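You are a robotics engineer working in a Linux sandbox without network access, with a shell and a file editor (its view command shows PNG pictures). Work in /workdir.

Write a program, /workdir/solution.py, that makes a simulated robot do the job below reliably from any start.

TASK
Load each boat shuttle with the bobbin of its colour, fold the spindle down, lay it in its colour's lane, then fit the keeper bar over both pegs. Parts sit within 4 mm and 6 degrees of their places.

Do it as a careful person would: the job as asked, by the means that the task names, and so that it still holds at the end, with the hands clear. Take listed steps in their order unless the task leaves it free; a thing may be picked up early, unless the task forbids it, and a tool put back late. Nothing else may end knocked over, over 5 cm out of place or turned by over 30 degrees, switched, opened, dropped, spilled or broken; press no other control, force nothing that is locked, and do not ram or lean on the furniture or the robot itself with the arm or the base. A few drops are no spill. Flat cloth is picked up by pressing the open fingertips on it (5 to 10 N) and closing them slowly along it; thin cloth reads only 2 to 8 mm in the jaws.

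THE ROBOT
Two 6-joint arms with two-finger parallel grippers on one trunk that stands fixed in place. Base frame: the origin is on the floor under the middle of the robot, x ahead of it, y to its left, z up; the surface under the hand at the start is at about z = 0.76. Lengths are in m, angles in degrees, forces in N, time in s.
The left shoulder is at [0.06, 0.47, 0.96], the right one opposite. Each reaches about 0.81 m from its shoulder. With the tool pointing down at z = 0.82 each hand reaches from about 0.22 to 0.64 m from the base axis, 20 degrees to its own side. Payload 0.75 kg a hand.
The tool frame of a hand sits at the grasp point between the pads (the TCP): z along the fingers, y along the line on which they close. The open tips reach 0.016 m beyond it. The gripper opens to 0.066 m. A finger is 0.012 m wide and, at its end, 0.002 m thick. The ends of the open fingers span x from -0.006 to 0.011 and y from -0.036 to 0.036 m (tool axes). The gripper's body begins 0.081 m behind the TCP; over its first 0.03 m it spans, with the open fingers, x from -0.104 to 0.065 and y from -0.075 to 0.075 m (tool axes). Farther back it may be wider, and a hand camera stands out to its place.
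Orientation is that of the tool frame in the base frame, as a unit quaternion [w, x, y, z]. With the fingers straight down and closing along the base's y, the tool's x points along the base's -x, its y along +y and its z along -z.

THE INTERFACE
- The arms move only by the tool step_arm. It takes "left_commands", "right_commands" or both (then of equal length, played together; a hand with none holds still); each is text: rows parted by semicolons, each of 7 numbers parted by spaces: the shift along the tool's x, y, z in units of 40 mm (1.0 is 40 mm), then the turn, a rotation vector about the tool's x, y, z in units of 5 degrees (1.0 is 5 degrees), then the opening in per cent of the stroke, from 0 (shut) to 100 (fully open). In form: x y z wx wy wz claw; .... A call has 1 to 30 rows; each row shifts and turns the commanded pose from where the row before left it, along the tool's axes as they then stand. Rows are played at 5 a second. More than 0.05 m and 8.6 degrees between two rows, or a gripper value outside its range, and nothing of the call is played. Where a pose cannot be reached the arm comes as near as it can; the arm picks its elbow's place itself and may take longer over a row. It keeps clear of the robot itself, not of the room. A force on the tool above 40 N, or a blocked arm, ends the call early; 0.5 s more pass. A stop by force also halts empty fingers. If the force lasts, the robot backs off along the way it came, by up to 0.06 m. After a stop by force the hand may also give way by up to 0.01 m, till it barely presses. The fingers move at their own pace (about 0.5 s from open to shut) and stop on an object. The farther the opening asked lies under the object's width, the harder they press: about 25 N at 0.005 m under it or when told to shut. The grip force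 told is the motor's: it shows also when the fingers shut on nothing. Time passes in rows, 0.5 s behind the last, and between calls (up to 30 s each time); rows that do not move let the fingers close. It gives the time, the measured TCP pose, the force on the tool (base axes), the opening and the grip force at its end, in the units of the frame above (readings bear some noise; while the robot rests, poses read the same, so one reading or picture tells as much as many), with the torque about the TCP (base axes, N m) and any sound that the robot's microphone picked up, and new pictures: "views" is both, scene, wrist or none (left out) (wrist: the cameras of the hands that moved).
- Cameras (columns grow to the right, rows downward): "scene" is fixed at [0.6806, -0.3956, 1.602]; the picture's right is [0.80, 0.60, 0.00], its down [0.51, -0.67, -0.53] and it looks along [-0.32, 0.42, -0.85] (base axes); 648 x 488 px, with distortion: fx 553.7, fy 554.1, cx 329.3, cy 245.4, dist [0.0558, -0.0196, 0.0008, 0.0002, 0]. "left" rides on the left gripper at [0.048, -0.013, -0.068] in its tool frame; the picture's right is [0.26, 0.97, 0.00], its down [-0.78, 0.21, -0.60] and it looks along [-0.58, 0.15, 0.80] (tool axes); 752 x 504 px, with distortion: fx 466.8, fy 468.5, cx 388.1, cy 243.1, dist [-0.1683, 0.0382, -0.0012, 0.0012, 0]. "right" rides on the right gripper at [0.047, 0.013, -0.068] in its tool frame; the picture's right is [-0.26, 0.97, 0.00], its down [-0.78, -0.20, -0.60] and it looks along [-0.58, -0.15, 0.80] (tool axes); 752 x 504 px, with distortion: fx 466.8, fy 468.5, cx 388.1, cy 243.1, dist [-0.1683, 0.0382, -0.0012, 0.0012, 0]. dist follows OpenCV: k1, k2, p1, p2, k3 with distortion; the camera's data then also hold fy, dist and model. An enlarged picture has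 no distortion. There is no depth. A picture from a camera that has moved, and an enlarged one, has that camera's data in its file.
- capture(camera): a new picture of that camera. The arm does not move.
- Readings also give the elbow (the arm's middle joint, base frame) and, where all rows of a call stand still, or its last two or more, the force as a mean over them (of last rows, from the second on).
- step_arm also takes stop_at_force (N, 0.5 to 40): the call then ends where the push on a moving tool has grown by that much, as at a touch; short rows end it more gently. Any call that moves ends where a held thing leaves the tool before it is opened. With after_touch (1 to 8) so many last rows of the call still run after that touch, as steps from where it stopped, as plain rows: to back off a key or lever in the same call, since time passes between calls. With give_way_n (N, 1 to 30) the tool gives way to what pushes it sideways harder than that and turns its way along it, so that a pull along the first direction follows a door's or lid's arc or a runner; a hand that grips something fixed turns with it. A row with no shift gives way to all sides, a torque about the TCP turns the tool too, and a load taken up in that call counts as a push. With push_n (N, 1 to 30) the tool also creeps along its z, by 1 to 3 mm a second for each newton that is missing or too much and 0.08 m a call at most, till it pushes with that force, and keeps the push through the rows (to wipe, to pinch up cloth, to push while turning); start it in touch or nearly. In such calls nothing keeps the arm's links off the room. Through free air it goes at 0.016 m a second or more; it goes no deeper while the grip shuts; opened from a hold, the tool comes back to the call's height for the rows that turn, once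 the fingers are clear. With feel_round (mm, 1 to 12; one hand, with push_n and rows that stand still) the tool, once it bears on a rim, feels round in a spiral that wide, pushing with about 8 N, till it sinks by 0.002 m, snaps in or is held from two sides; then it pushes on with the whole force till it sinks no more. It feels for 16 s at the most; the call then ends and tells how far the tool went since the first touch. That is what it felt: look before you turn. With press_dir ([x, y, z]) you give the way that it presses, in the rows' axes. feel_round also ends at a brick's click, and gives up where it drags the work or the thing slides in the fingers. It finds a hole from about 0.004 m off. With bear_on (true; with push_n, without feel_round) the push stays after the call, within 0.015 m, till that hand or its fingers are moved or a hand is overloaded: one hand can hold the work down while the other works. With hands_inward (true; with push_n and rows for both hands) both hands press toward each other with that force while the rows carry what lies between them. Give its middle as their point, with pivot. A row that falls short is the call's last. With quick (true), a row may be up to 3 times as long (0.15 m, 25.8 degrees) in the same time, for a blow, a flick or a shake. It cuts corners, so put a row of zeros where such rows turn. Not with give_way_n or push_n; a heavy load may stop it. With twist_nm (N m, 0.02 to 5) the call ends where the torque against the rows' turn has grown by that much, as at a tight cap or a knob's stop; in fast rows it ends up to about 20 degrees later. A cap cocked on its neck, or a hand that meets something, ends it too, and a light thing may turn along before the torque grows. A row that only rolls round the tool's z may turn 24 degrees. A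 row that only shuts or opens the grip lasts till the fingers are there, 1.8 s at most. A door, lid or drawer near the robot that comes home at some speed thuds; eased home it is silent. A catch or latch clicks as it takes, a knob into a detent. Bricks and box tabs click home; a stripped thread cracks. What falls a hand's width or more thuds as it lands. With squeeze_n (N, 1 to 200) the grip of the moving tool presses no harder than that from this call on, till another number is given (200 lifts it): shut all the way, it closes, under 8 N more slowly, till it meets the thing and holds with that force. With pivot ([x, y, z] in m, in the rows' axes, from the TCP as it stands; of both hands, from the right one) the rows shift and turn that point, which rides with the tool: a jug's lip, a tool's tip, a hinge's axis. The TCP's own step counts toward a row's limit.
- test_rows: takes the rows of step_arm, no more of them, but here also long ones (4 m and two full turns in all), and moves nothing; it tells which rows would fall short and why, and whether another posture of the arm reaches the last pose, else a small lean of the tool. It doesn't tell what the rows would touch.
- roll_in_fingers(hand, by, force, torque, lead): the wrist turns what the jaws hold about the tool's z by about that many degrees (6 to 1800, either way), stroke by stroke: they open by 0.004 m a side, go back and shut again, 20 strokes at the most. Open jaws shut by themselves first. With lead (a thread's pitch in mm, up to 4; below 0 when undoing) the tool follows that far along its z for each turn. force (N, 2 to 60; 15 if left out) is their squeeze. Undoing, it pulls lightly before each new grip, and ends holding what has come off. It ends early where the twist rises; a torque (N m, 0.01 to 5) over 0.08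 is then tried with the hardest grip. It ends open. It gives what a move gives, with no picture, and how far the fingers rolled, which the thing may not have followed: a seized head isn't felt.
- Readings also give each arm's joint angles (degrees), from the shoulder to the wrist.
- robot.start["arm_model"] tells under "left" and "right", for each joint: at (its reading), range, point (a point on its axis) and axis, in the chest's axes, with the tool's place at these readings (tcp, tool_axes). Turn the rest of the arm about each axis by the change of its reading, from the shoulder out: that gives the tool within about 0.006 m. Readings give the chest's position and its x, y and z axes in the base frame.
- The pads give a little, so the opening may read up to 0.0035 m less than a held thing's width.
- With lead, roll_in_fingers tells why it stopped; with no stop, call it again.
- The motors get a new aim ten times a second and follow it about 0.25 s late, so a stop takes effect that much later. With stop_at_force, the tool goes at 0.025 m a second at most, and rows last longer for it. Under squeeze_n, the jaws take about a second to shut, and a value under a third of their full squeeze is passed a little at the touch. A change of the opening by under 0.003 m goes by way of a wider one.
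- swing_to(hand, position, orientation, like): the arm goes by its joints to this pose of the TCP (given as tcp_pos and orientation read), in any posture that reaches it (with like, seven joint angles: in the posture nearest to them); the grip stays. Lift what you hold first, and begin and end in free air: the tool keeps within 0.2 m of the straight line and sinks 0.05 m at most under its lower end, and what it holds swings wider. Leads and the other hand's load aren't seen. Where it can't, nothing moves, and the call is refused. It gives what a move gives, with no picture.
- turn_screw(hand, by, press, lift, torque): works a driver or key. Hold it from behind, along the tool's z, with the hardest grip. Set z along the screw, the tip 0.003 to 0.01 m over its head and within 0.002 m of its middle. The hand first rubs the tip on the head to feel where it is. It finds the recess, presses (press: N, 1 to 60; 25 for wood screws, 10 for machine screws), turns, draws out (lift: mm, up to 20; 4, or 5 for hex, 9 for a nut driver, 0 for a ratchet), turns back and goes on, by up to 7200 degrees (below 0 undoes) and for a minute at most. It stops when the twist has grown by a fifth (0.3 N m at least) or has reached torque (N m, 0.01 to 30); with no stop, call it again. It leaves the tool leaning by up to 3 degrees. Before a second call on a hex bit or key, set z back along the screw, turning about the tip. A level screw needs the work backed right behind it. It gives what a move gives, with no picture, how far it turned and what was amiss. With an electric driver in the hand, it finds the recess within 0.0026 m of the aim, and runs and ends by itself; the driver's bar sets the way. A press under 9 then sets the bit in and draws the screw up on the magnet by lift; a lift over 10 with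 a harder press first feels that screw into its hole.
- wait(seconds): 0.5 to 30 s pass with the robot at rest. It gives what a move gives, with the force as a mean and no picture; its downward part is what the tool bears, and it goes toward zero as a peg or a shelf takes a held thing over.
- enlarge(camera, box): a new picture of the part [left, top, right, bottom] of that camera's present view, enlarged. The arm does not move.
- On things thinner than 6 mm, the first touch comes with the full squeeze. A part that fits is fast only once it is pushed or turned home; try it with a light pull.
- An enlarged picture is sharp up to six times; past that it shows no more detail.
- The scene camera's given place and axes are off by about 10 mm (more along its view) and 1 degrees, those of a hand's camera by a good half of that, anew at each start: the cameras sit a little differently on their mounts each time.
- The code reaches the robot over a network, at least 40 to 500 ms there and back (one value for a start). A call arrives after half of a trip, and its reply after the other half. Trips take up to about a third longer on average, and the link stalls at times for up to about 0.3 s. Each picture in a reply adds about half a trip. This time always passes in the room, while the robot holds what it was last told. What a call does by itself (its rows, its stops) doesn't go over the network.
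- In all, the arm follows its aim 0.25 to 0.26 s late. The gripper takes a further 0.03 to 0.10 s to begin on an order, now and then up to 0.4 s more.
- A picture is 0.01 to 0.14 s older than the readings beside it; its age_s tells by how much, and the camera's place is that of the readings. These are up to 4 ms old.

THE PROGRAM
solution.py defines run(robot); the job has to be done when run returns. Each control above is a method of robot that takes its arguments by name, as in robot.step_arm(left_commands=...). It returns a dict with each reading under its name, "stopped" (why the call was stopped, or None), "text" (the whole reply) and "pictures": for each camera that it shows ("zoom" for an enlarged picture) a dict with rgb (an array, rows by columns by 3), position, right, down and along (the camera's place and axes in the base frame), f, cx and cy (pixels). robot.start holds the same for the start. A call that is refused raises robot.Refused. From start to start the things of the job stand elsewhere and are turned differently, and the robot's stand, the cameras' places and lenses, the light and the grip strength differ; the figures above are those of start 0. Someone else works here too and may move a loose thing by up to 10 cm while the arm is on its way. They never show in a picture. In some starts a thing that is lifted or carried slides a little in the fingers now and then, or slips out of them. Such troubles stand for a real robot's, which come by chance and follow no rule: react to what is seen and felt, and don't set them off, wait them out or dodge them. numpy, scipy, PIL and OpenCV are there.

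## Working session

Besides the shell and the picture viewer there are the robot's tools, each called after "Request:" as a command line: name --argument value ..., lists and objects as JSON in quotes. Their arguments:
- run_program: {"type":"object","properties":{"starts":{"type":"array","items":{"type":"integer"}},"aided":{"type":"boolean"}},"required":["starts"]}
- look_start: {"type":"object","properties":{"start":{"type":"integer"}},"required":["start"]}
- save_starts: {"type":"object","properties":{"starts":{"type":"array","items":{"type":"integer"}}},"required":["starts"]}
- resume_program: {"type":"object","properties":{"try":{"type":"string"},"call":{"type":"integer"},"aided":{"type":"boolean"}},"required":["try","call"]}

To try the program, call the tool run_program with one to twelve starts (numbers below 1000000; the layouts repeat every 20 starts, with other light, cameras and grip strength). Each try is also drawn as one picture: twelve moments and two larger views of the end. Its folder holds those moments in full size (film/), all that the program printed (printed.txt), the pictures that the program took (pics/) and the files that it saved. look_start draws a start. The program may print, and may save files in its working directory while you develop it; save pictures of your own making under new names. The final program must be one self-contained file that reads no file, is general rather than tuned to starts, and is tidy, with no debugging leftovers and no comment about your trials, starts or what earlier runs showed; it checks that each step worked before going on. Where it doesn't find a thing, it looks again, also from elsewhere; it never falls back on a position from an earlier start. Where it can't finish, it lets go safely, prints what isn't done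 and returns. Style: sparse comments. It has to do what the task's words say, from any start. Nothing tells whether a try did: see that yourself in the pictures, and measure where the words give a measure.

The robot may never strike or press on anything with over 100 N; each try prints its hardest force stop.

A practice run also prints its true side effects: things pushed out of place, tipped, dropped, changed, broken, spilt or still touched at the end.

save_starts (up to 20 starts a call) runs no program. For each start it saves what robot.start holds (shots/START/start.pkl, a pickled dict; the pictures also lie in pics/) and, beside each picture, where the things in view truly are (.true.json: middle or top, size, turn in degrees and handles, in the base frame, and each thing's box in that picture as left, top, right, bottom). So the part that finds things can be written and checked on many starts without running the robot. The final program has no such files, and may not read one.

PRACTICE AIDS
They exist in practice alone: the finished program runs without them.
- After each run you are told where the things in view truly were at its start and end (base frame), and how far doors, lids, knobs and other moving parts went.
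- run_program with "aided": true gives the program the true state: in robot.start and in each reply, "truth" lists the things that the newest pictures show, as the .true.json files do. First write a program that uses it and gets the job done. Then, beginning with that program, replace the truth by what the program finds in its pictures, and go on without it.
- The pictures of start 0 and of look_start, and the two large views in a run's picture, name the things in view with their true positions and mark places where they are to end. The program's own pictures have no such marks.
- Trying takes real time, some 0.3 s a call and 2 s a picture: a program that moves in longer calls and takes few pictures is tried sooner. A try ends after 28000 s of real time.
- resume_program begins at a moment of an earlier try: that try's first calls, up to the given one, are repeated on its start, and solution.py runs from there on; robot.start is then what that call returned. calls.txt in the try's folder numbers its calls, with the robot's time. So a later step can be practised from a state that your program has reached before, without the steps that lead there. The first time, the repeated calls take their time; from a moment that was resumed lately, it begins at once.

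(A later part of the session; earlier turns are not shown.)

View /workdir/v/ends032.png

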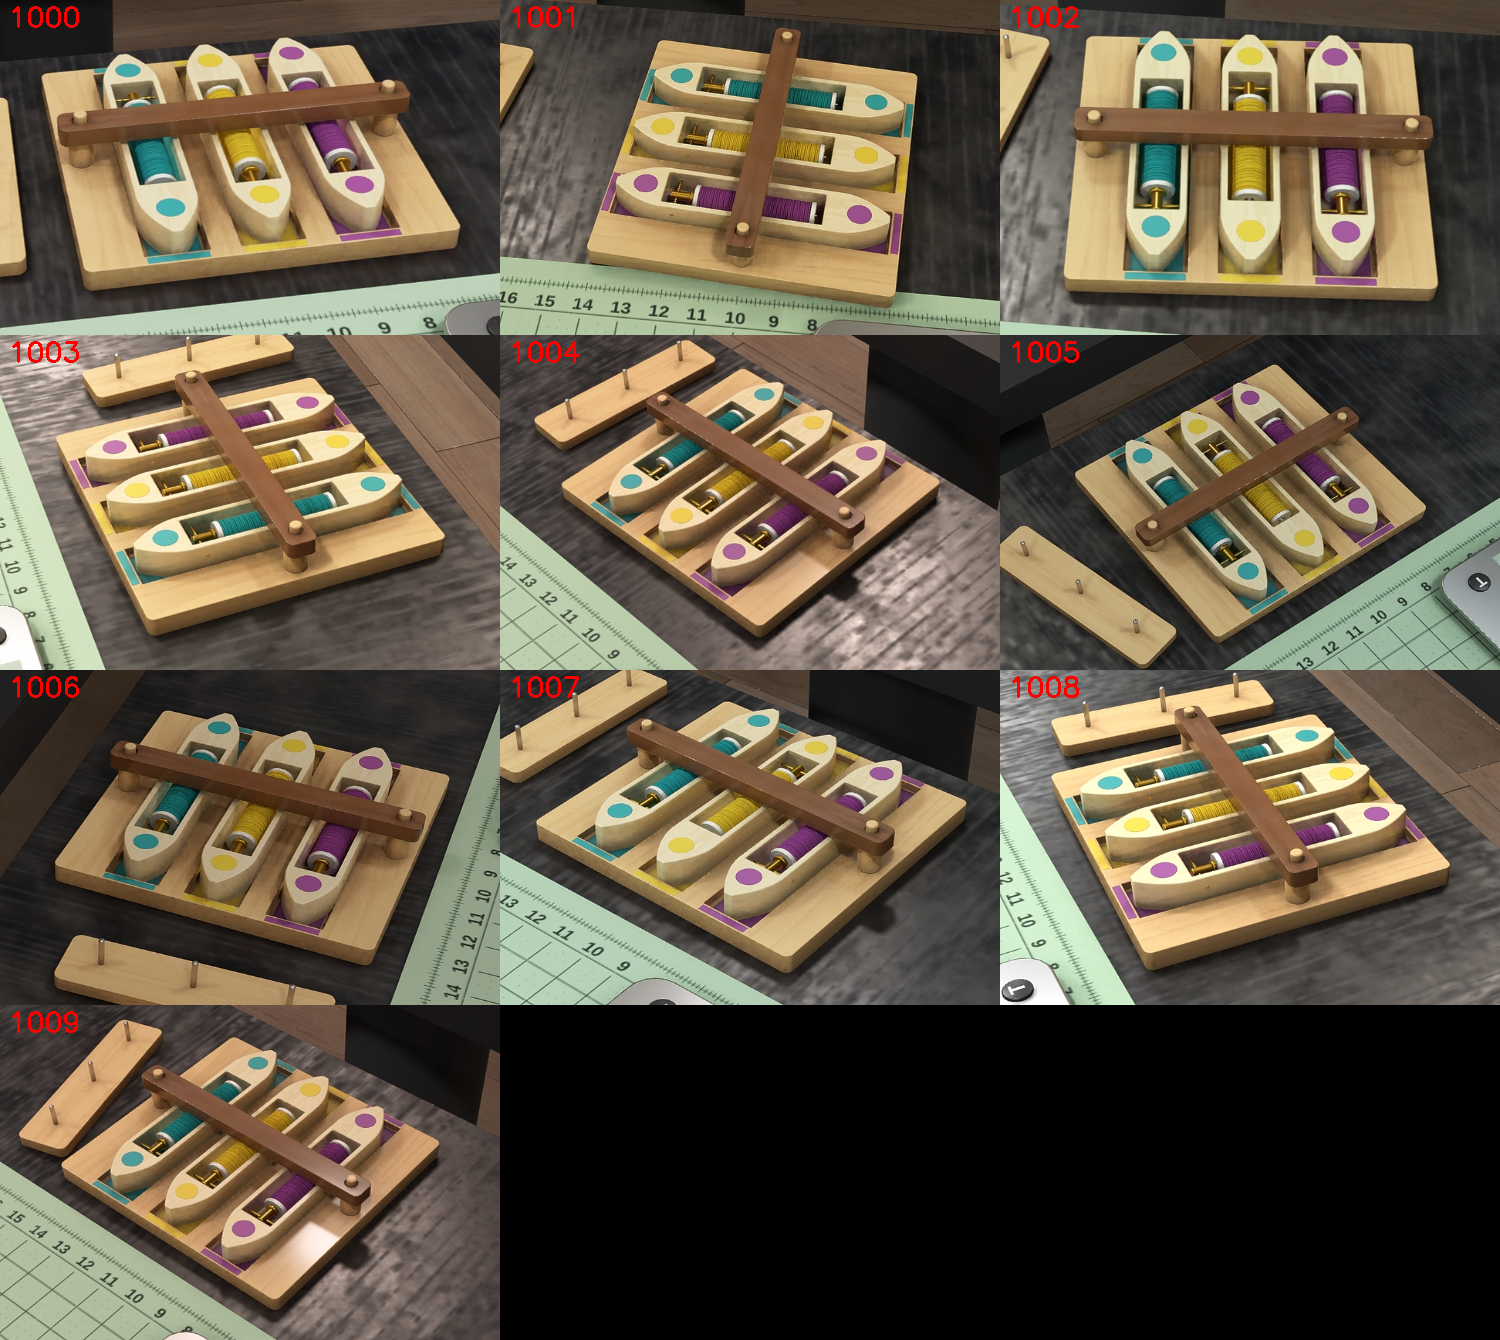

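Request:
run_program --starts '[1010,1011,1012,1013,1014,1015,1016,1017,1018,1019]' --aided false

```text
start 1010: the program ran to its end; ended at 529 s after 323 calls; force stops 0; side effects: none; picture: runs/033_start1010/film.png
truly, at the start (base frame, m): shuttle rack middle [0.453, 0.175, 0.789], turned -87.0 degrees; purple boat shuttle middle [0.47, 0.398, 0.773], turned -175.0 degrees; purple weft bobbin middle [0.484, -0.005, 0.814], turned -95.0 degrees; yellow boat shuttle middle [0.483, 0.48, 0.773], turned 6.0 degrees; yellow weft bobbin middle [0.364, 0.005, 0.814], turned -95.0 degrees; teal boat shuttle middle [0.458, 0.33, 0.773], turned 180.0 degrees; teal weft bobbin middle [0.424, 0.0, 0.814], turned -95.0 degrees; keeper bar middle [0.449, -0.16, 0.767], turned 28.0 degrees; peg board middle [0.424, 0.0, 0.778], turned -95.0 degrees; teal shuttle spindle middle [0.51, 0.33, 0.805], turned to 90.0 degrees (shut 0.0, open 90.0); purple shuttle spindle middle [0.522, 0.402, 0.805], turned to 90.0 degrees (shut 0.0, open 90.0); yellow shuttle spindle middle [0.431, 0.474, 0.805], turned to 90.0 degrees (shut 0.0, open 90.0); yarn scale tare button middle [0.644, 0.255, 0.781], slid to -0.0 (shut 0.0, open 0.002)
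truly, at the end (base frame, m): shuttle rack middle [0.453, 0.175, 0.789], turned -87.0 degrees; purple boat shuttle middle [0.449, 0.23, 0.783], turned -177.0 degrees; purple weft bobbin middle [0.447, 0.23, 0.785], turned -87.0 degrees; yellow boat shuttle middle [0.454, 0.176, 0.783], turned 3.0 degrees; yellow weft bobbin middle [0.456, 0.176, 0.785], turned 93.0 degrees; teal boat shuttle middle [0.457, 0.119, 0.783], turned -177.0 degrees; teal weft bobbin middle [0.455, 0.119, 0.785], turned -87.0 degrees; keeper bar middle [0.454, 0.176, 0.806], turned 93.0 degrees; purple shuttle spindle middle [0.472, 0.231, 0.786], turned to -0.0 degrees (shut 0.0, open 90.0); yellow shuttle spindle middle [0.431, 0.174, 0.786], turned to -0.0 degrees (shut 0.0, open 90.0)
truly, parts that move: teal shuttle spindle turns from 0 (shut) to 90 (open) degrees: 90 at the start, -0 to 90 on the way, -0 at the end; purple shuttle spindle turns from 0 (shut) to 90 (open) degrees: 90 at the start, -0 to 90 on the way, -0 at the end; yellow shuttle spindle turns from 0 (shut) to 90 (open) degrees: 90 at the start, -0 to 90 on the way, -0 at the end; yarn scale tare button slides from 0 (shut) to 2 (open) mm: -0 at the start, -0 to -0 on the way, -0 at the end
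Setback: the fingers did not get round the bar
The shuttles are loaded and laid, and the bar is fitted.

start 1011: the program ran to its end; ended at 451 s after 287 calls; force stops 0; side effects: none; picture: runs/033_start1011/film.png
truly, at the start (base frame, m): shuttle rack middle [0.393, 0.165, 0.789], turned -89.0 degrees; purple boat shuttle middle [0.388, 0.401, 0.773], turned 176.0 degrees; purple weft bobbin middle [0.49, -0.01, 0.814], turned -87.0 degrees; yellow boat shuttle middle [0.456, 0.477, 0.773], turned 177.0 degrees; yellow weft bobbin middle [0.371, -0.017, 0.814], turned -87.0 degrees; teal boat shuttle middle [0.421, 0.323, 0.773], turned 178.0 degrees; teal weft bobbin middle [0.431, -0.013, 0.814], turned -87.0 degrees; keeper bar middle [0.31, -0.092, 0.767], turned -95.0 degrees; teal shuttle spindle middle [0.473, 0.321, 0.805], turned to 90.0 degrees (shut 0.0, open 90.0); peg board middle [0.431, -0.013, 0.778], turned -87.0 degrees; purple shuttle spindle middle [0.44, 0.397, 0.805], turned to 90.0 degrees (shut 0.0, open 90.0); yarn scale tare button middle [0.594, 0.255, 0.781], slid to -0.0 (shut 0.0, open 0.002); yellow shuttle spindle middle [0.508, 0.474, 0.805], turned to 90.0 degrees (shut 0.0, open 90.0); yarn scale middle [0.68, 0.31, 0.771], turned -90.0 degrees
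truly, at the end (base frame, m): shuttle rack middle [0.393, 0.165, 0.789], turned -89.0 degrees; purple boat shuttle middle [0.393, 0.22, 0.783], turned -179.0 degrees; purple weft bobbin middle [0.391, 0.22, 0.785], turned -89.0 degrees; yellow boat shuttle middle [0.392, 0.165, 0.783], turned -179.0 degrees; yellow weft bobbin middle [0.39, 0.165, 0.785], turned -89.0 degrees; teal boat shuttle middle [0.393, 0.109, 0.783], turned -179.0 degrees; teal weft bobbin middle [0.391, 0.109, 0.785], turned -98.0 degrees; keeper bar middle [0.392, 0.164, 0.806], turned -89.0 degrees; purple shuttle spindle middle [0.416, 0.22, 0.786], turned to -0.0 degrees (shut 0.0, open 90.0); taut yarn hank middle [0.626, -0.5, 0.813], turned -90.0 degrees; yellow shuttle spindle middle [0.415, 0.166, 0.786], turned to -0.0 degrees (shut 0.0, open 90.0)
truly, parts that move: teal shuttle spindle turns from 0 (shut) to 90 (open) degrees: 90 at the start, -0 to 90 on the way, -0 at the end; purple shuttle spindle turns from 0 (shut) to 90 (open) degrees: 90 at the start, -0 to 90 on the way, -0 at the end; yarn scale tare button slides from 0 (shut) to 2 (open) mm: -0 at the start, -0 to -0 on the way, -0 at the end; yellow shuttle spindle turns from 0 (shut) to 90 (open) degrees: 90 at the start, -0 to 90 on the way, -0 at the end
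The shuttles are loaded and laid, and the bar is fitted.

start 1012: the program ran to its end; ended at 487 s after 303 calls; force stops 0; side effects: none; picture: runs/033_start1012/film.png
truly, at the start (base frame, m): shuttle rack middle [0.353, 0.126, 0.789], turned -89.0 degrees; purple boat shuttle middle [0.35, 0.344, 0.773], turned 176.0 degrees; purple weft bobbin middle [0.384, -0.05, 0.814], turned -82.0 degrees; yellow boat shuttle middle [0.353, 0.419, 0.773], turned -178.0 degrees; yellow weft bobbin middle [0.265, -0.066, 0.814], turned -82.0 degrees; teal boat shuttle middle [0.351, 0.276, 0.773], turned 178.0 degrees; teal weft bobbin middle [0.324, -0.058, 0.814], turned -82.0 degrees; keeper bar middle [0.388, -0.221, 0.767], turned 118.0 degrees; peg board middle [0.324, -0.058, 0.778], turned -82.0 degrees; teal shuttle spindle middle [0.403, 0.274, 0.805], turned to 90.0 degrees (shut 0.0, open 90.0); purple shuttle spindle middle [0.402, 0.34, 0.805], turned to 90.0 degrees (shut 0.0, open 90.0); yarn scale tare button middle [0.544, 0.205, 0.781], slid to -0.0 (shut 0.0, open 0.002); yellow shuttle spindle middle [0.405, 0.421, 0.805], turned to 90.0 degrees (shut 0.0, open 90.0); yarn scale middle [0.63, 0.26, 0.771], turned -90.0 degrees
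truly, at the end (base frame, m): shuttle rack middle [0.353, 0.125, 0.789], turned -89.0 degrees; purple boat shuttle middle [0.351, 0.181, 0.783], turned -179.0 degrees; purple weft bobbin middle [0.349, 0.181, 0.785], turned 94.0 degrees; yellow boat shuttle middle [0.352, 0.125, 0.783], turned -179.0 degrees; yellow weft bobbin middle [0.35, 0.124, 0.785], turned 91.0 degrees; teal boat shuttle middle [0.353, 0.07, 0.783], turned -179.0 degrees; teal weft bobbin middle [0.349, 0.07, 0.785], turned 91.0 degrees; keeper bar middle [0.353, 0.125, 0.806], turned -89.0 degrees; taut yarn hank middle [0.576, -0.55, 0.813], turned -90.0 degrees; purple shuttle spindle middle [0.373, 0.182, 0.786], turned to -0.0 degrees (shut 0.0, open 90.0); yellow shuttle spindle middle [0.375, 0.125, 0.786], turned to -0.0 degrees (shut 0.0, open 90.0)
truly, parts that move: teal shuttle spindle turns from 0 (shut) to 90 (open) degrees: 90 at the start, -0 to 90 on the way, -0 at the end; purple shuttle spindle turns from 0 (shut) to 90 (open) degrees: 90 at the start, -0 to 90 on the way, -0 at the end; yarn scale tare button slides from 0 (shut) to 2 (open) mm: -0 at the start, -0 to -0 on the way, -0 at the end; yellow shuttle spindle turns from 0 (shut) to 90 (open) degrees: 90 at the start, -0 to 90 on the way, -0 at the end
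The shuttles are loaded and laid, and the bar is fitted.

start 1013: the program ran to its end; ended at 468 s after 291 calls; force stops 0; side effects: none; picture: runs/033_start1013/film.png
truly, at the start (base frame, m): shuttle rack middle [0.395, 0.125, 0.789], turned -97.0 degrees; purple boat shuttle middle [0.373, 0.35, 0.773], turned -172.0 degrees; purple weft bobbin middle [0.468, -0.041, 0.814], turned -80.0 degrees; yellow boat shuttle middle [0.408, 0.412, 0.773], turned 180.0 degrees; yellow weft bobbin middle [0.349, -0.061, 0.814], turned -80.0 degrees; teal boat shuttle middle [0.408, 0.28, 0.773], turned 180.0 degrees; teal weft bobbin middle [0.409, -0.051, 0.814], turned -80.0 degrees; keeper bar middle [0.342, -0.217, 0.767], turned 89.0 degrees; peg board middle [0.409, -0.051, 0.778], turned -80.0 degrees; teal shuttle spindle middle [0.46, 0.28, 0.805], turned to 90.0 degrees (shut 0.0, open 90.0); purple shuttle spindle middle [0.425, 0.358, 0.805], turned to 90.0 degrees (shut 0.0, open 90.0); yellow shuttle spindle middle [0.46, 0.412, 0.805], turned to 90.0 degrees (shut 0.0, open 90.0); yarn scale tare button middle [0.594, 0.205, 0.781], slid to -0.0 (shut 0.0, open 0.002); yarn scale middle [0.68, 0.26, 0.771], turned -90.0 degrees
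truly, at the end (base frame, m): shuttle rack middle [0.395, 0.125, 0.789], turned -97.0 degrees; purple boat shuttle middle [0.402, 0.18, 0.783], turned 173.0 degrees; purple weft bobbin middle [0.4, 0.18, 0.785], turned -119.0 degrees; yellow boat shuttle middle [0.394, 0.125, 0.783], turned 174.0 degrees; yellow weft bobbin middle [0.392, 0.126, 0.785], turned -97.0 degrees; teal boat shuttle middle [0.387, 0.069, 0.783], turned 173.0 degrees; teal weft bobbin middle [0.385, 0.069, 0.785], turned -97.0 degrees; keeper bar middle [0.395, 0.126, 0.806], turned -97.0 degrees; purple shuttle spindle middle [0.424, 0.178, 0.786], turned to -0.0 degrees (shut 0.0, open 90.0); taut yarn hank middle [0.626, -0.55, 0.813], turned -90.0 degrees
truly, parts that move: teal shuttle spindle turns from 0 (shut) to 90 (open) degrees: 90 at the start, -0 to 90 on the way, -0 at the end; purple shuttle spindle turns from 0 (shut) to 90 (open) degrees: 90 at the start, -0 to 90 on the way, -0 at the end; yellow shuttle spindle turns from 0 (shut) to 90 (open) degrees: 90 at the start, -0 to 90 on the way, -0 at the end; yarn scale tare button slides from 0 (shut) to 2 (open) mm: -0 at the start, -0 to -0 on the way, -0 at the end
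The shuttles are loaded and laid, and the bar is fitted.

start 1014: the program ran to its end; ended at 554 s after 298 calls; force stops 0; side effects: none; picture: runs/033_start1014/film.png
truly, at the start (base frame, m): shuttle rack middle [0.39, 0.104, 0.789], turned -92.0 degrees; purple boat shuttle middle [0.411, 0.348, 0.773], turned 179.0 degrees; purple weft bobbin middle [0.45, -0.064, 0.814], turned -82.0 degrees; yellow boat shuttle middle [0.391, 0.406, 0.773], turned 178.0 degrees; yellow weft bobbin middle [0.331, -0.08, 0.814], turned -82.0 degrees; teal boat shuttle middle [0.427, 0.268, 0.773], turned -6.0 degrees; teal weft bobbin middle [0.39, -0.072, 0.814], turned -82.0 degrees; keeper bar middle [0.403, -0.21, 0.767], turned -14.0 degrees; peg board middle [0.39, -0.072, 0.778], turned -82.0 degrees; teal shuttle spindle middle [0.375, 0.273, 0.805], turned to 90.0 degrees (shut 0.0, open 90.0); purple shuttle spindle middle [0.463, 0.347, 0.805], turned to 90.0 degrees (shut 0.0, open 90.0); yellow shuttle spindle middle [0.443, 0.404, 0.805], turned to 90.0 degrees (shut 0.0, open 90.0); yarn scale tare button middle [0.594, 0.205, 0.781], slid to -0.0 (shut 0.0, open 0.002)
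truly, at the end (base frame, m): shuttle rack middle [0.39, 0.104, 0.789], turned -92.0 degrees; purple boat shuttle middle [0.392, 0.16, 0.783], turned 178.0 degrees; purple weft bobbin middle [0.39, 0.16, 0.785], turned -92.0 degrees; yellow boat shuttle middle [0.389, 0.103, 0.783], turned 178.0 degrees; yellow weft bobbin middle [0.387, 0.103, 0.785], turned 88.0 degrees; teal boat shuttle middle [0.388, 0.048, 0.783], turned 178.0 degrees; teal weft bobbin middle [0.386, 0.048, 0.785], turned 88.0 degrees; keeper bar middle [0.39, 0.104, 0.806], turned -92.0 degrees; taut yarn hank middle [0.626, -0.55, 0.813], turned -90.0 degrees; purple shuttle spindle middle [0.415, 0.159, 0.786], turned to -0.0 degrees (shut 0.0, open 90.0)
truly, parts that move: teal shuttle spindle turns from 0 (shut) to 90 (open) degrees: 90 at the start, -0 to 90 on the way, -0 at the end; purple shuttle spindle turns from 0 (shut) to 90 (open) degrees: 90 at the start, -0 to 90 on the way, -0 at the end; yellow shuttle spindle turns from 0 (shut) to 90 (open) degrees: 90 at the start, -0 to 90 on the way, -0 at the end; yarn scale tare button slides from 0 (shut) to 2 (open) mm: -0 at the start, -0 to -0 on the way, -0 at the end
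The shuttles are loaded and laid, and the bar is fitted.

start 1015: the program ran to its end; ended at 505 s after 307 calls; force stops 0; side effects: none; picture: runs/033_start1015/film.png
truly, at the start (base frame, m): shuttle rack middle [0.36, 0.077, 0.789], turned -88.0 degrees; purple boat shuttle middle [0.323, 0.3, 0.773], turned -174.0 degrees; purple weft bobbin middle [0.436, -0.082, 0.814], turned -82.0 degrees; yellow boat shuttle middle [0.386, 0.368, 0.773], turned 179.0 degrees; yellow weft bobbin middle [0.318, -0.099, 0.814], turned -82.0 degrees; teal boat shuttle middle [0.358, 0.23, 0.773], turned 180.0 degrees; teal weft bobbin middle [0.377, -0.091, 0.814], turned -82.0 degrees; keeper bar middle [0.377, -0.257, 0.767], turned -53.0 degrees; peg board middle [0.377, -0.091, 0.778], turned -82.0 degrees; teal shuttle spindle middle [0.41, 0.23, 0.805], turned to 90.0 degrees (shut 0.0, open 90.0); purple shuttle spindle middle [0.375, 0.305, 0.805], turned to 90.0 degrees (shut 0.0, open 90.0); yarn scale tare button middle [0.544, 0.155, 0.781], slid to -0.0 (shut 0.0, open 0.002); yellow shuttle spindle middle [0.438, 0.367, 0.805], turned to 90.0 degrees (shut 0.0, open 90.0); yarn scale middle [0.63, 0.21, 0.771], turned -90.0 degrees; taut yarn hank middle [0.576, -0.6, 0.813], turned -90.0 degrees
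truly, at the end (base frame, m): shuttle rack middle [0.36, 0.077, 0.789], turned -88.0 degrees; purple boat shuttle middle [0.358, 0.133, 0.783], turned -178.0 degrees; purple weft bobbin middle [0.356, 0.133, 0.785], turned -88.0 degrees; yellow boat shuttle middle [0.36, 0.076, 0.783], turned -178.0 degrees; yellow weft bobbin middle [0.358, 0.076, 0.785], turned -88.0 degrees; teal boat shuttle middle [0.362, 0.02, 0.783], turned -178.0 degrees; teal weft bobbin middle [0.36, 0.02, 0.785], turned -88.0 degrees; keeper bar middle [0.36, 0.076, 0.806], turned 91.0 degrees; taut yarn hank middle [0.576, -0.6, 0.813], turned -90.0 degrees; purple shuttle spindle middle [0.381, 0.134, 0.786], turned to -0.0 degrees (shut 0.0, open 90.0)
truly, parts that move: teal shuttle spindle turns from 0 (shut) to 90 (open) degrees: 90 at the start, -0 to 90 on the way, -0 at the end; purple shuttle spindle turns from 0 (shut) to 90 (open) degrees: 90 at the start, -0 to 90 on the way, -0 at the end; yarn scale tare button slides from 0 (shut) to 2 (open) mm: -0 at the start, -0 to -0 on the way, -0 at the end; yellow shuttle spindle turns from 0 (shut) to 90 (open) degrees: 90 at the start, -0 to 90 on the way, -0 at the end
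Setback: the bar does not slide over the pegs
The shuttles are loaded and laid, and the bar is fitted.

start 1016: the program ran to its end; ended at 535 s after 304 calls; force stops 0; side effects: none; picture: runs/033_start1016/film.png
truly, at the start (base frame, m): shuttle rack middle [0.448, 0.082, 0.789], turned -87.0 degrees; purple boat shuttle middle [0.472, 0.309, 0.773], turned -179.0 degrees; purple weft bobbin middle [0.494, -0.089, 0.814], turned -97.0 degrees; yellow boat shuttle middle [0.489, 0.378, 0.773], turned 176.0 degrees; yellow weft bobbin middle [0.374, -0.074, 0.814], turned -97.0 degrees; teal boat shuttle middle [0.425, 0.247, 0.773], turned 176.0 degrees; teal weft bobbin middle [0.434, -0.082, 0.814], turned -97.0 degrees; keeper bar middle [0.398, -0.288, 0.767], turned 117.0 degrees; peg board middle [0.434, -0.082, 0.778], turned -97.0 degrees; teal shuttle spindle middle [0.477, 0.243, 0.805], turned to 90.0 degrees (shut 0.0, open 90.0); purple shuttle spindle middle [0.524, 0.31, 0.805], turned to 90.0 degrees (shut 0.0, open 90.0)
truly, at the end (base frame, m): shuttle rack middle [0.448, 0.081, 0.789], turned -87.0 degrees; purple boat shuttle middle [0.444, 0.136, 0.783], turned -177.0 degrees; purple weft bobbin middle [0.442, 0.136, 0.785], turned 86.0 degrees; yellow boat shuttle middle [0.447, 0.08, 0.783], turned -177.0 degrees; yellow weft bobbin middle [0.446, 0.081, 0.785], turned -87.0 degrees; teal boat shuttle middle [0.45, 0.024, 0.783], turned -177.0 degrees; teal weft bobbin middle [0.448, 0.024, 0.785], turned -87.0 degrees; keeper bar middle [0.448, 0.08, 0.806], turned 93.0 degrees
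truly, parts that move: teal shuttle spindle turns from 0 (shut) to 90 (open) degrees: 90 at the start, -0 to 90 on the way, -0 at the end; purple shuttle spindle turns from 0 (shut) to 90 (open) degrees: 90 at the start, -0 to 90 on the way, -0 at the end; yellow shuttle spindle turns from 0 (shut) to 90 (open) degrees: 90 at the start, -0 to 90 on the way, -0 at the end; yarn scale tare button slides from 0 (shut) to 2 (open) mm: -0 at the start, -0 to -0 on the way, -0 at the end
The shuttles are loaded and laid, and the bar is fitted.

start 1017: the program ran to its end; ended at 549 s after 298 calls; force stops 0; side effects: none; picture: runs/033_start1017/film.png
truly, at the start (base frame, m): shuttle rack middle [0.439, 0.078, 0.789], turned -93.0 degrees; purple boat shuttle middle [0.472, 0.294, 0.773], turned 176.0 degrees; purple weft bobbin middle [0.53, -0.118, 0.814], turned -96.0 degrees; yellow boat shuttle middle [0.569, 0.407, 0.773], turned 14.0 degrees; yellow weft bobbin middle [0.411, -0.105, 0.814], turned -96.0 degrees; teal boat shuttle middle [0.454, 0.228, 0.773], turned -180.0 degrees; teal weft bobbin middle [0.47, -0.112, 0.814], turned -96.0 degrees; keeper bar middle [0.439, -0.197, 0.767], turned 8.0 degrees; teal shuttle spindle middle [0.506, 0.228, 0.805], turned to 90.0 degrees (shut 0.0, open 90.0); purple shuttle spindle middle [0.524, 0.291, 0.805], turned to 90.0 degrees (shut 0.0, open 90.0); peg board middle [0.47, -0.112, 0.778], turned -96.0 degrees; yarn scale tare button middle [0.644, 0.155, 0.781], slid to -0.0 (shut 0.0, open 0.002); yellow shuttle spindle middle [0.519, 0.394, 0.805], turned to 90.0 degrees (shut 0.0, open 90.0)
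truly, at the end (base frame, m): shuttle rack middle [0.439, 0.078, 0.789], turned -93.0 degrees; purple boat shuttle middle [0.44, 0.134, 0.783], turned 177.0 degrees; purple weft bobbin middle [0.438, 0.134, 0.785], turned 87.0 degrees; yellow boat shuttle middle [0.44, 0.079, 0.783], turned -3.0 degrees; yellow weft bobbin middle [0.442, 0.078, 0.785], turned -93.0 degrees; teal boat shuttle middle [0.436, 0.021, 0.783], turned 177.0 degrees; teal weft bobbin middle [0.433, 0.021, 0.785], turned -93.0 degrees; keeper bar middle [0.439, 0.077, 0.806], turned 87.0 degrees
truly, parts that move: teal shuttle spindle turns from 0 (shut) to 90 (open) degrees: 90 at the start, -0 to 90 on the way, -0 at the end; purple shuttle spindle turns from 0 (shut) to 90 (open) degrees: 90 at the start, -0 to 90 on the way, -0 at the end; yarn scale tare button slides from 0 (shut) to 2 (open) mm: -0 at the start, -0 to -0 on the way, -0 at the end; yellow shuttle spindle turns from 0 (shut) to 90 (open) degrees: 90 at the start, -0 to 90 on the way, -0 at the end
The shuttles are loaded and laid, and the bar is fitted.

start 1018: the program ran to its end; ended at 459 s after 295 calls; force stops 0; side effects: none; picture: runs/033_start1018/film.png
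truly, at the start (base frame, m): shuttle rack middle [0.399, 0.17, 0.789], turned -97.0 degrees; purple boat shuttle middle [0.413, 0.405, 0.773], turned -177.0 degrees; purple weft bobbin middle [0.471, -0.019, 0.814], turned -98.0 degrees; yellow boat shuttle middle [0.457, 0.473, 0.773], turned -3.0 degrees; yellow weft bobbin middle [0.352, -0.002, 0.814], turned -98.0 degrees; teal boat shuttle middle [0.382, 0.335, 0.773], turned 178.0 degrees; teal weft bobbin middle [0.412, -0.01, 0.814], turned -98.0 degrees; keeper bar middle [0.412, -0.115, 0.767], turned -25.0 degrees; teal shuttle spindle middle [0.434, 0.333, 0.805], turned to 90.0 degrees (shut 0.0, open 90.0); purple shuttle spindle middle [0.465, 0.408, 0.805], turned to 90.0 degrees (shut 0.0, open 90.0); peg board middle [0.412, -0.01, 0.778], turned -98.0 degrees; yarn scale tare button middle [0.594, 0.255, 0.781], slid to -0.0 (shut 0.0, open 0.002); yellow shuttle spindle middle [0.405, 0.476, 0.805], turned to 90.0 degrees (shut 0.0, open 90.0); yarn scale middle [0.68, 0.31, 0.771], turned -90.0 degrees
truly, at the end (base frame, m): shuttle rack middle [0.399, 0.17, 0.789], turned -97.0 degrees; purple boat shuttle middle [0.406, 0.225, 0.783], turned 173.0 degrees; purple weft bobbin middle [0.405, 0.225, 0.785], turned -97.0 degrees; yellow boat shuttle middle [0.401, 0.17, 0.783], turned -6.0 degrees; yellow weft bobbin middle [0.403, 0.17, 0.785], turned 83.0 degrees; teal boat shuttle middle [0.394, 0.113, 0.783], turned 173.0 degrees; teal weft bobbin middle [0.392, 0.114, 0.785], turned -97.0 degrees; keeper bar middle [0.399, 0.17, 0.806], turned 84.0 degrees; purple shuttle spindle middle [0.429, 0.222, 0.786], turned to -0.0 degrees (shut 0.0, open 90.0); yellow shuttle spindle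 middle [0.378, 0.173, 0.786], turned to -0.0 degrees (shut 0.0, open 90.0); taut yarn hank middle [0.626, -0.5, 0.813], turned -90.0 degrees
truly, parts that move: teal shuttle spindle turns from 0 (shut) to 90 (open) degrees: 90 at the start, -0 to 90 on the way, -0 at the end; purple shuttle spindle turns from 0 (shut) to 90 (open) degrees: 90 at the start, -0 to 90 on the way, -0 at the end; yarn scale tare button slides from 0 (shut) to 2 (open) mm: -0 at the start, -0 to -0 on the way, -0 at the end; yellow shuttle spindle turns from 0 (shut) to 90 (open) degrees: 90 at the start, -0 to 90 on the way, -0 at the end
Setback: the bar does not slide over the pegs
The shuttles are loaded and laid, and the bar is fitted.

start 1019: the program ran to its end; ended at 511 s after 317 calls; force stops 0; side effects: none; picture: runs/033_start1019/film.png
truly, at the start (base frame, m): shuttle rack middle [0.396, 0.064, 0.789], turned -95.0 degrees; purple boat shuttle middle [0.457, 0.287, 0.774], turned 0.0 degrees; purple weft bobbin middle [0.434, -0.126, 0.814], turned -103.0 degrees; yellow boat shuttle middle [0.522, 0.374, 0.773], turned -177.0 degrees; yellow weft bobbin middle [0.317, -0.098, 0.814], turned -103.0 degrees; teal boat shuttle middle [0.408, 0.23, 0.773], turned 180.0 degrees; teal weft bobbin middle [0.376, -0.112, 0.814], turned -103.0 degrees; keeper bar middle [0.409, -0.289, 0.767], turned -38.0 degrees; peg board middle [0.376, -0.112, 0.778], turned -103.0 degrees; teal shuttle spindle middle [0.46, 0.23, 0.805], turned to 90.0 degrees (shut 0.0, open 90.0); purple shuttle spindle middle [0.405, 0.287, 0.806], turned to 90.0 degrees (shut 0.0, open 90.0); yarn scale tare button middle [0.594, 0.155, 0.781], slid to -0.0 (shut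 0.0, open 0.002); yellow shuttle spindle middle [0.574, 0.377, 0.805], turned to 90.0 degrees (shut 0.0, open 90.0); yarn scale middle [0.68, 0.21, 0.771], turned -90.0 degrees
truly, at the end (base frame, m): shuttle rack middle [0.396, 0.064, 0.789], turned -95.0 degrees; purple boat shuttle middle [0.399, 0.12, 0.783], turned 175.0 degrees; purple weft bobbin middle [0.397, 0.12, 0.785], turned -93.0 degrees; yellow boat shuttle middle [0.398, 0.063, 0.783], turned -4.0 degrees; yellow weft bobbin middle [0.4, 0.063, 0.785], turned 86.0 degrees; teal boat shuttle middle [0.391, 0.008, 0.783], turned 176.0 degrees; teal weft bobbin middle [0.389, 0.009, 0.785], turned -94.0 degrees; keeper bar middle [0.397, 0.063, 0.806], turned -95.0 degrees
truly, parts that move: teal shuttle spindle turns from 0 (shut) to 90 (open) degrees: 90 at the start, -0 to 90 on the way, -0 at the end; purple shuttle spindle turns from 0 (shut) to 90 (open) degrees: 90 at the start, -0 to 90 on the way, -0 at the end; yarn scale tare button slides from 0 (shut) to 2 (open) mm: -0 at the start, -0 to -0 on the way, -0 at the end; yellow shuttle spindle turns from 0 (shut) to 90 (open) degrees: 90 at the start, -0 to 90 on the way, -0 at the end
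Setback: the bar does not slide over the pegs
The shuttles are loaded and laid, and the bar is fitted.
```

```bash
cd /workdir; md5sum solution.py final_v1.py runs/032_start1000/solution.py runs/033_start1019/solution.py; for d in runs/032_* runs/033_*; do echo "$(basename $d): $(grep -c Setback $d/printed.txt) setbacks; $(tail -1 $d/printed.txt)"; done; python3 - <<'E'
import glob,cv2,numpy as np
ims=[]
for k in range(1010,1020):
    z=sorted(glob.glob(f'/workdir/runs/033_start{k}/pics/*zoom*.png'))
    im=cv2.resize(cv2.imread(z[-1]),(500,335)); cv2.putText(im,str(k),(8,26),0,.9,(0,0,255),2); ims.append(im)
ims+=[ims[0]*0]*2
cv2.imwrite('/workdir/v/ends033.png',np.vstack([np.hstack(ims[i:i+3]) for i in range(0,12,3)]))
E
```

```text
391cbe17695c934cae6e7f9d24cd45d7  solution.py
391cbe17695c934cae6e7f9d24cd45d7  final_v1.py
391cbe17695c934cae6e7f9d24cd45d7  runs/032_start1000/solution.py
391cbe17695c934cae6e7f9d24cd45d7  runs/033_start1019/solution.py
032_start1000: 0 setbacks; The shuttles are loaded and laid, and the bar is fitted.
032_start1001: 1 setbacks; The shuttles are loaded and laid, and the bar is fitted.
032_start1002: 3 setbacks; The shuttles are loaded and laid, and the bar is fitted.
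032_start1003: 0 setbacks; The shuttles are loaded and laid, and the bar is fitted.
032_start1004: 0 setbacks; The shuttles are loaded and laid, and the bar is fitted.
032_start1005: 1 setbacks; The shuttles are loaded and laid, and the bar is fitted.
032_start1006: 0 setbacks; The shuttles are loaded and laid, and the bar is fitted.
032_start1007: 0 setbacks; The shuttles are loaded and laid, and the bar is fitted.
032_start1008: 0 setbacks; The shuttles are loaded and laid, and the bar is fitted.
032_start1009: 0 setbacks; The shuttles are loaded and laid, and the bar is fitted.
033_start1010: 1 setbacks; The shuttles are loaded and laid, and the bar is fitted.
033_start1011: 0 setbacks; The shuttles are loaded and laid, and the bar is fitted.
033_start1012: 0 setbacks; The shuttles are loaded and laid, and the bar is fitted.
033_start1013: 0 setbacks; The shuttles are loaded and laid, and the bar is fitted.
033_start1014: 0 setbacks; The shuttles are loaded and laid, and the bar is fitted.
033_start1015: 1 setbacks; The shuttles are loaded and laid, and the bar is fitted.
033_start1016: 0 setbacks; The shuttles are loaded and laid, and the bar is fitted.
033_start1017: 0 setbacks; The shuttles are loaded and laid, and the bar is fitted.
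033_start1018: 1 setbacks; The shuttles are loaded and laid, and the bar is fitted.
033_start1019: 1 setbacks; The shuttles are loaded and laid, and the bar is fitted.
```

View /workdir/v/ends033.png

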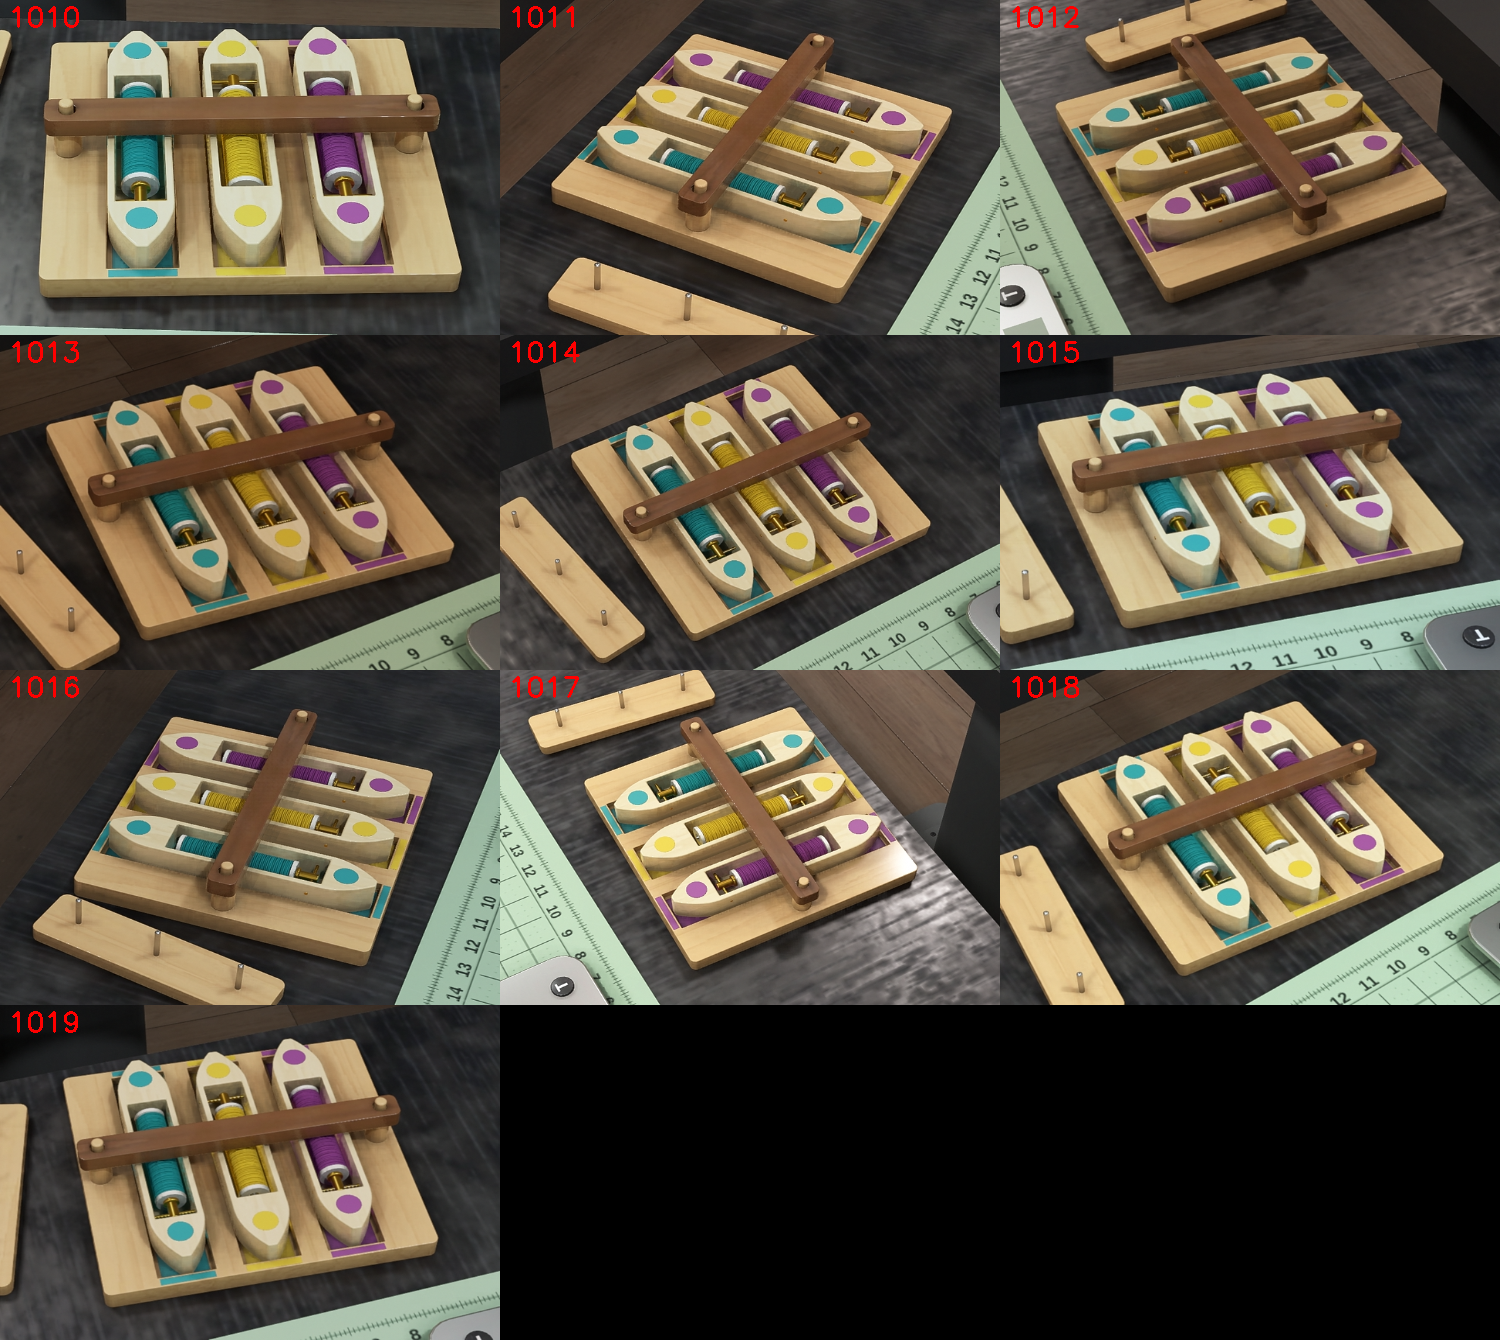

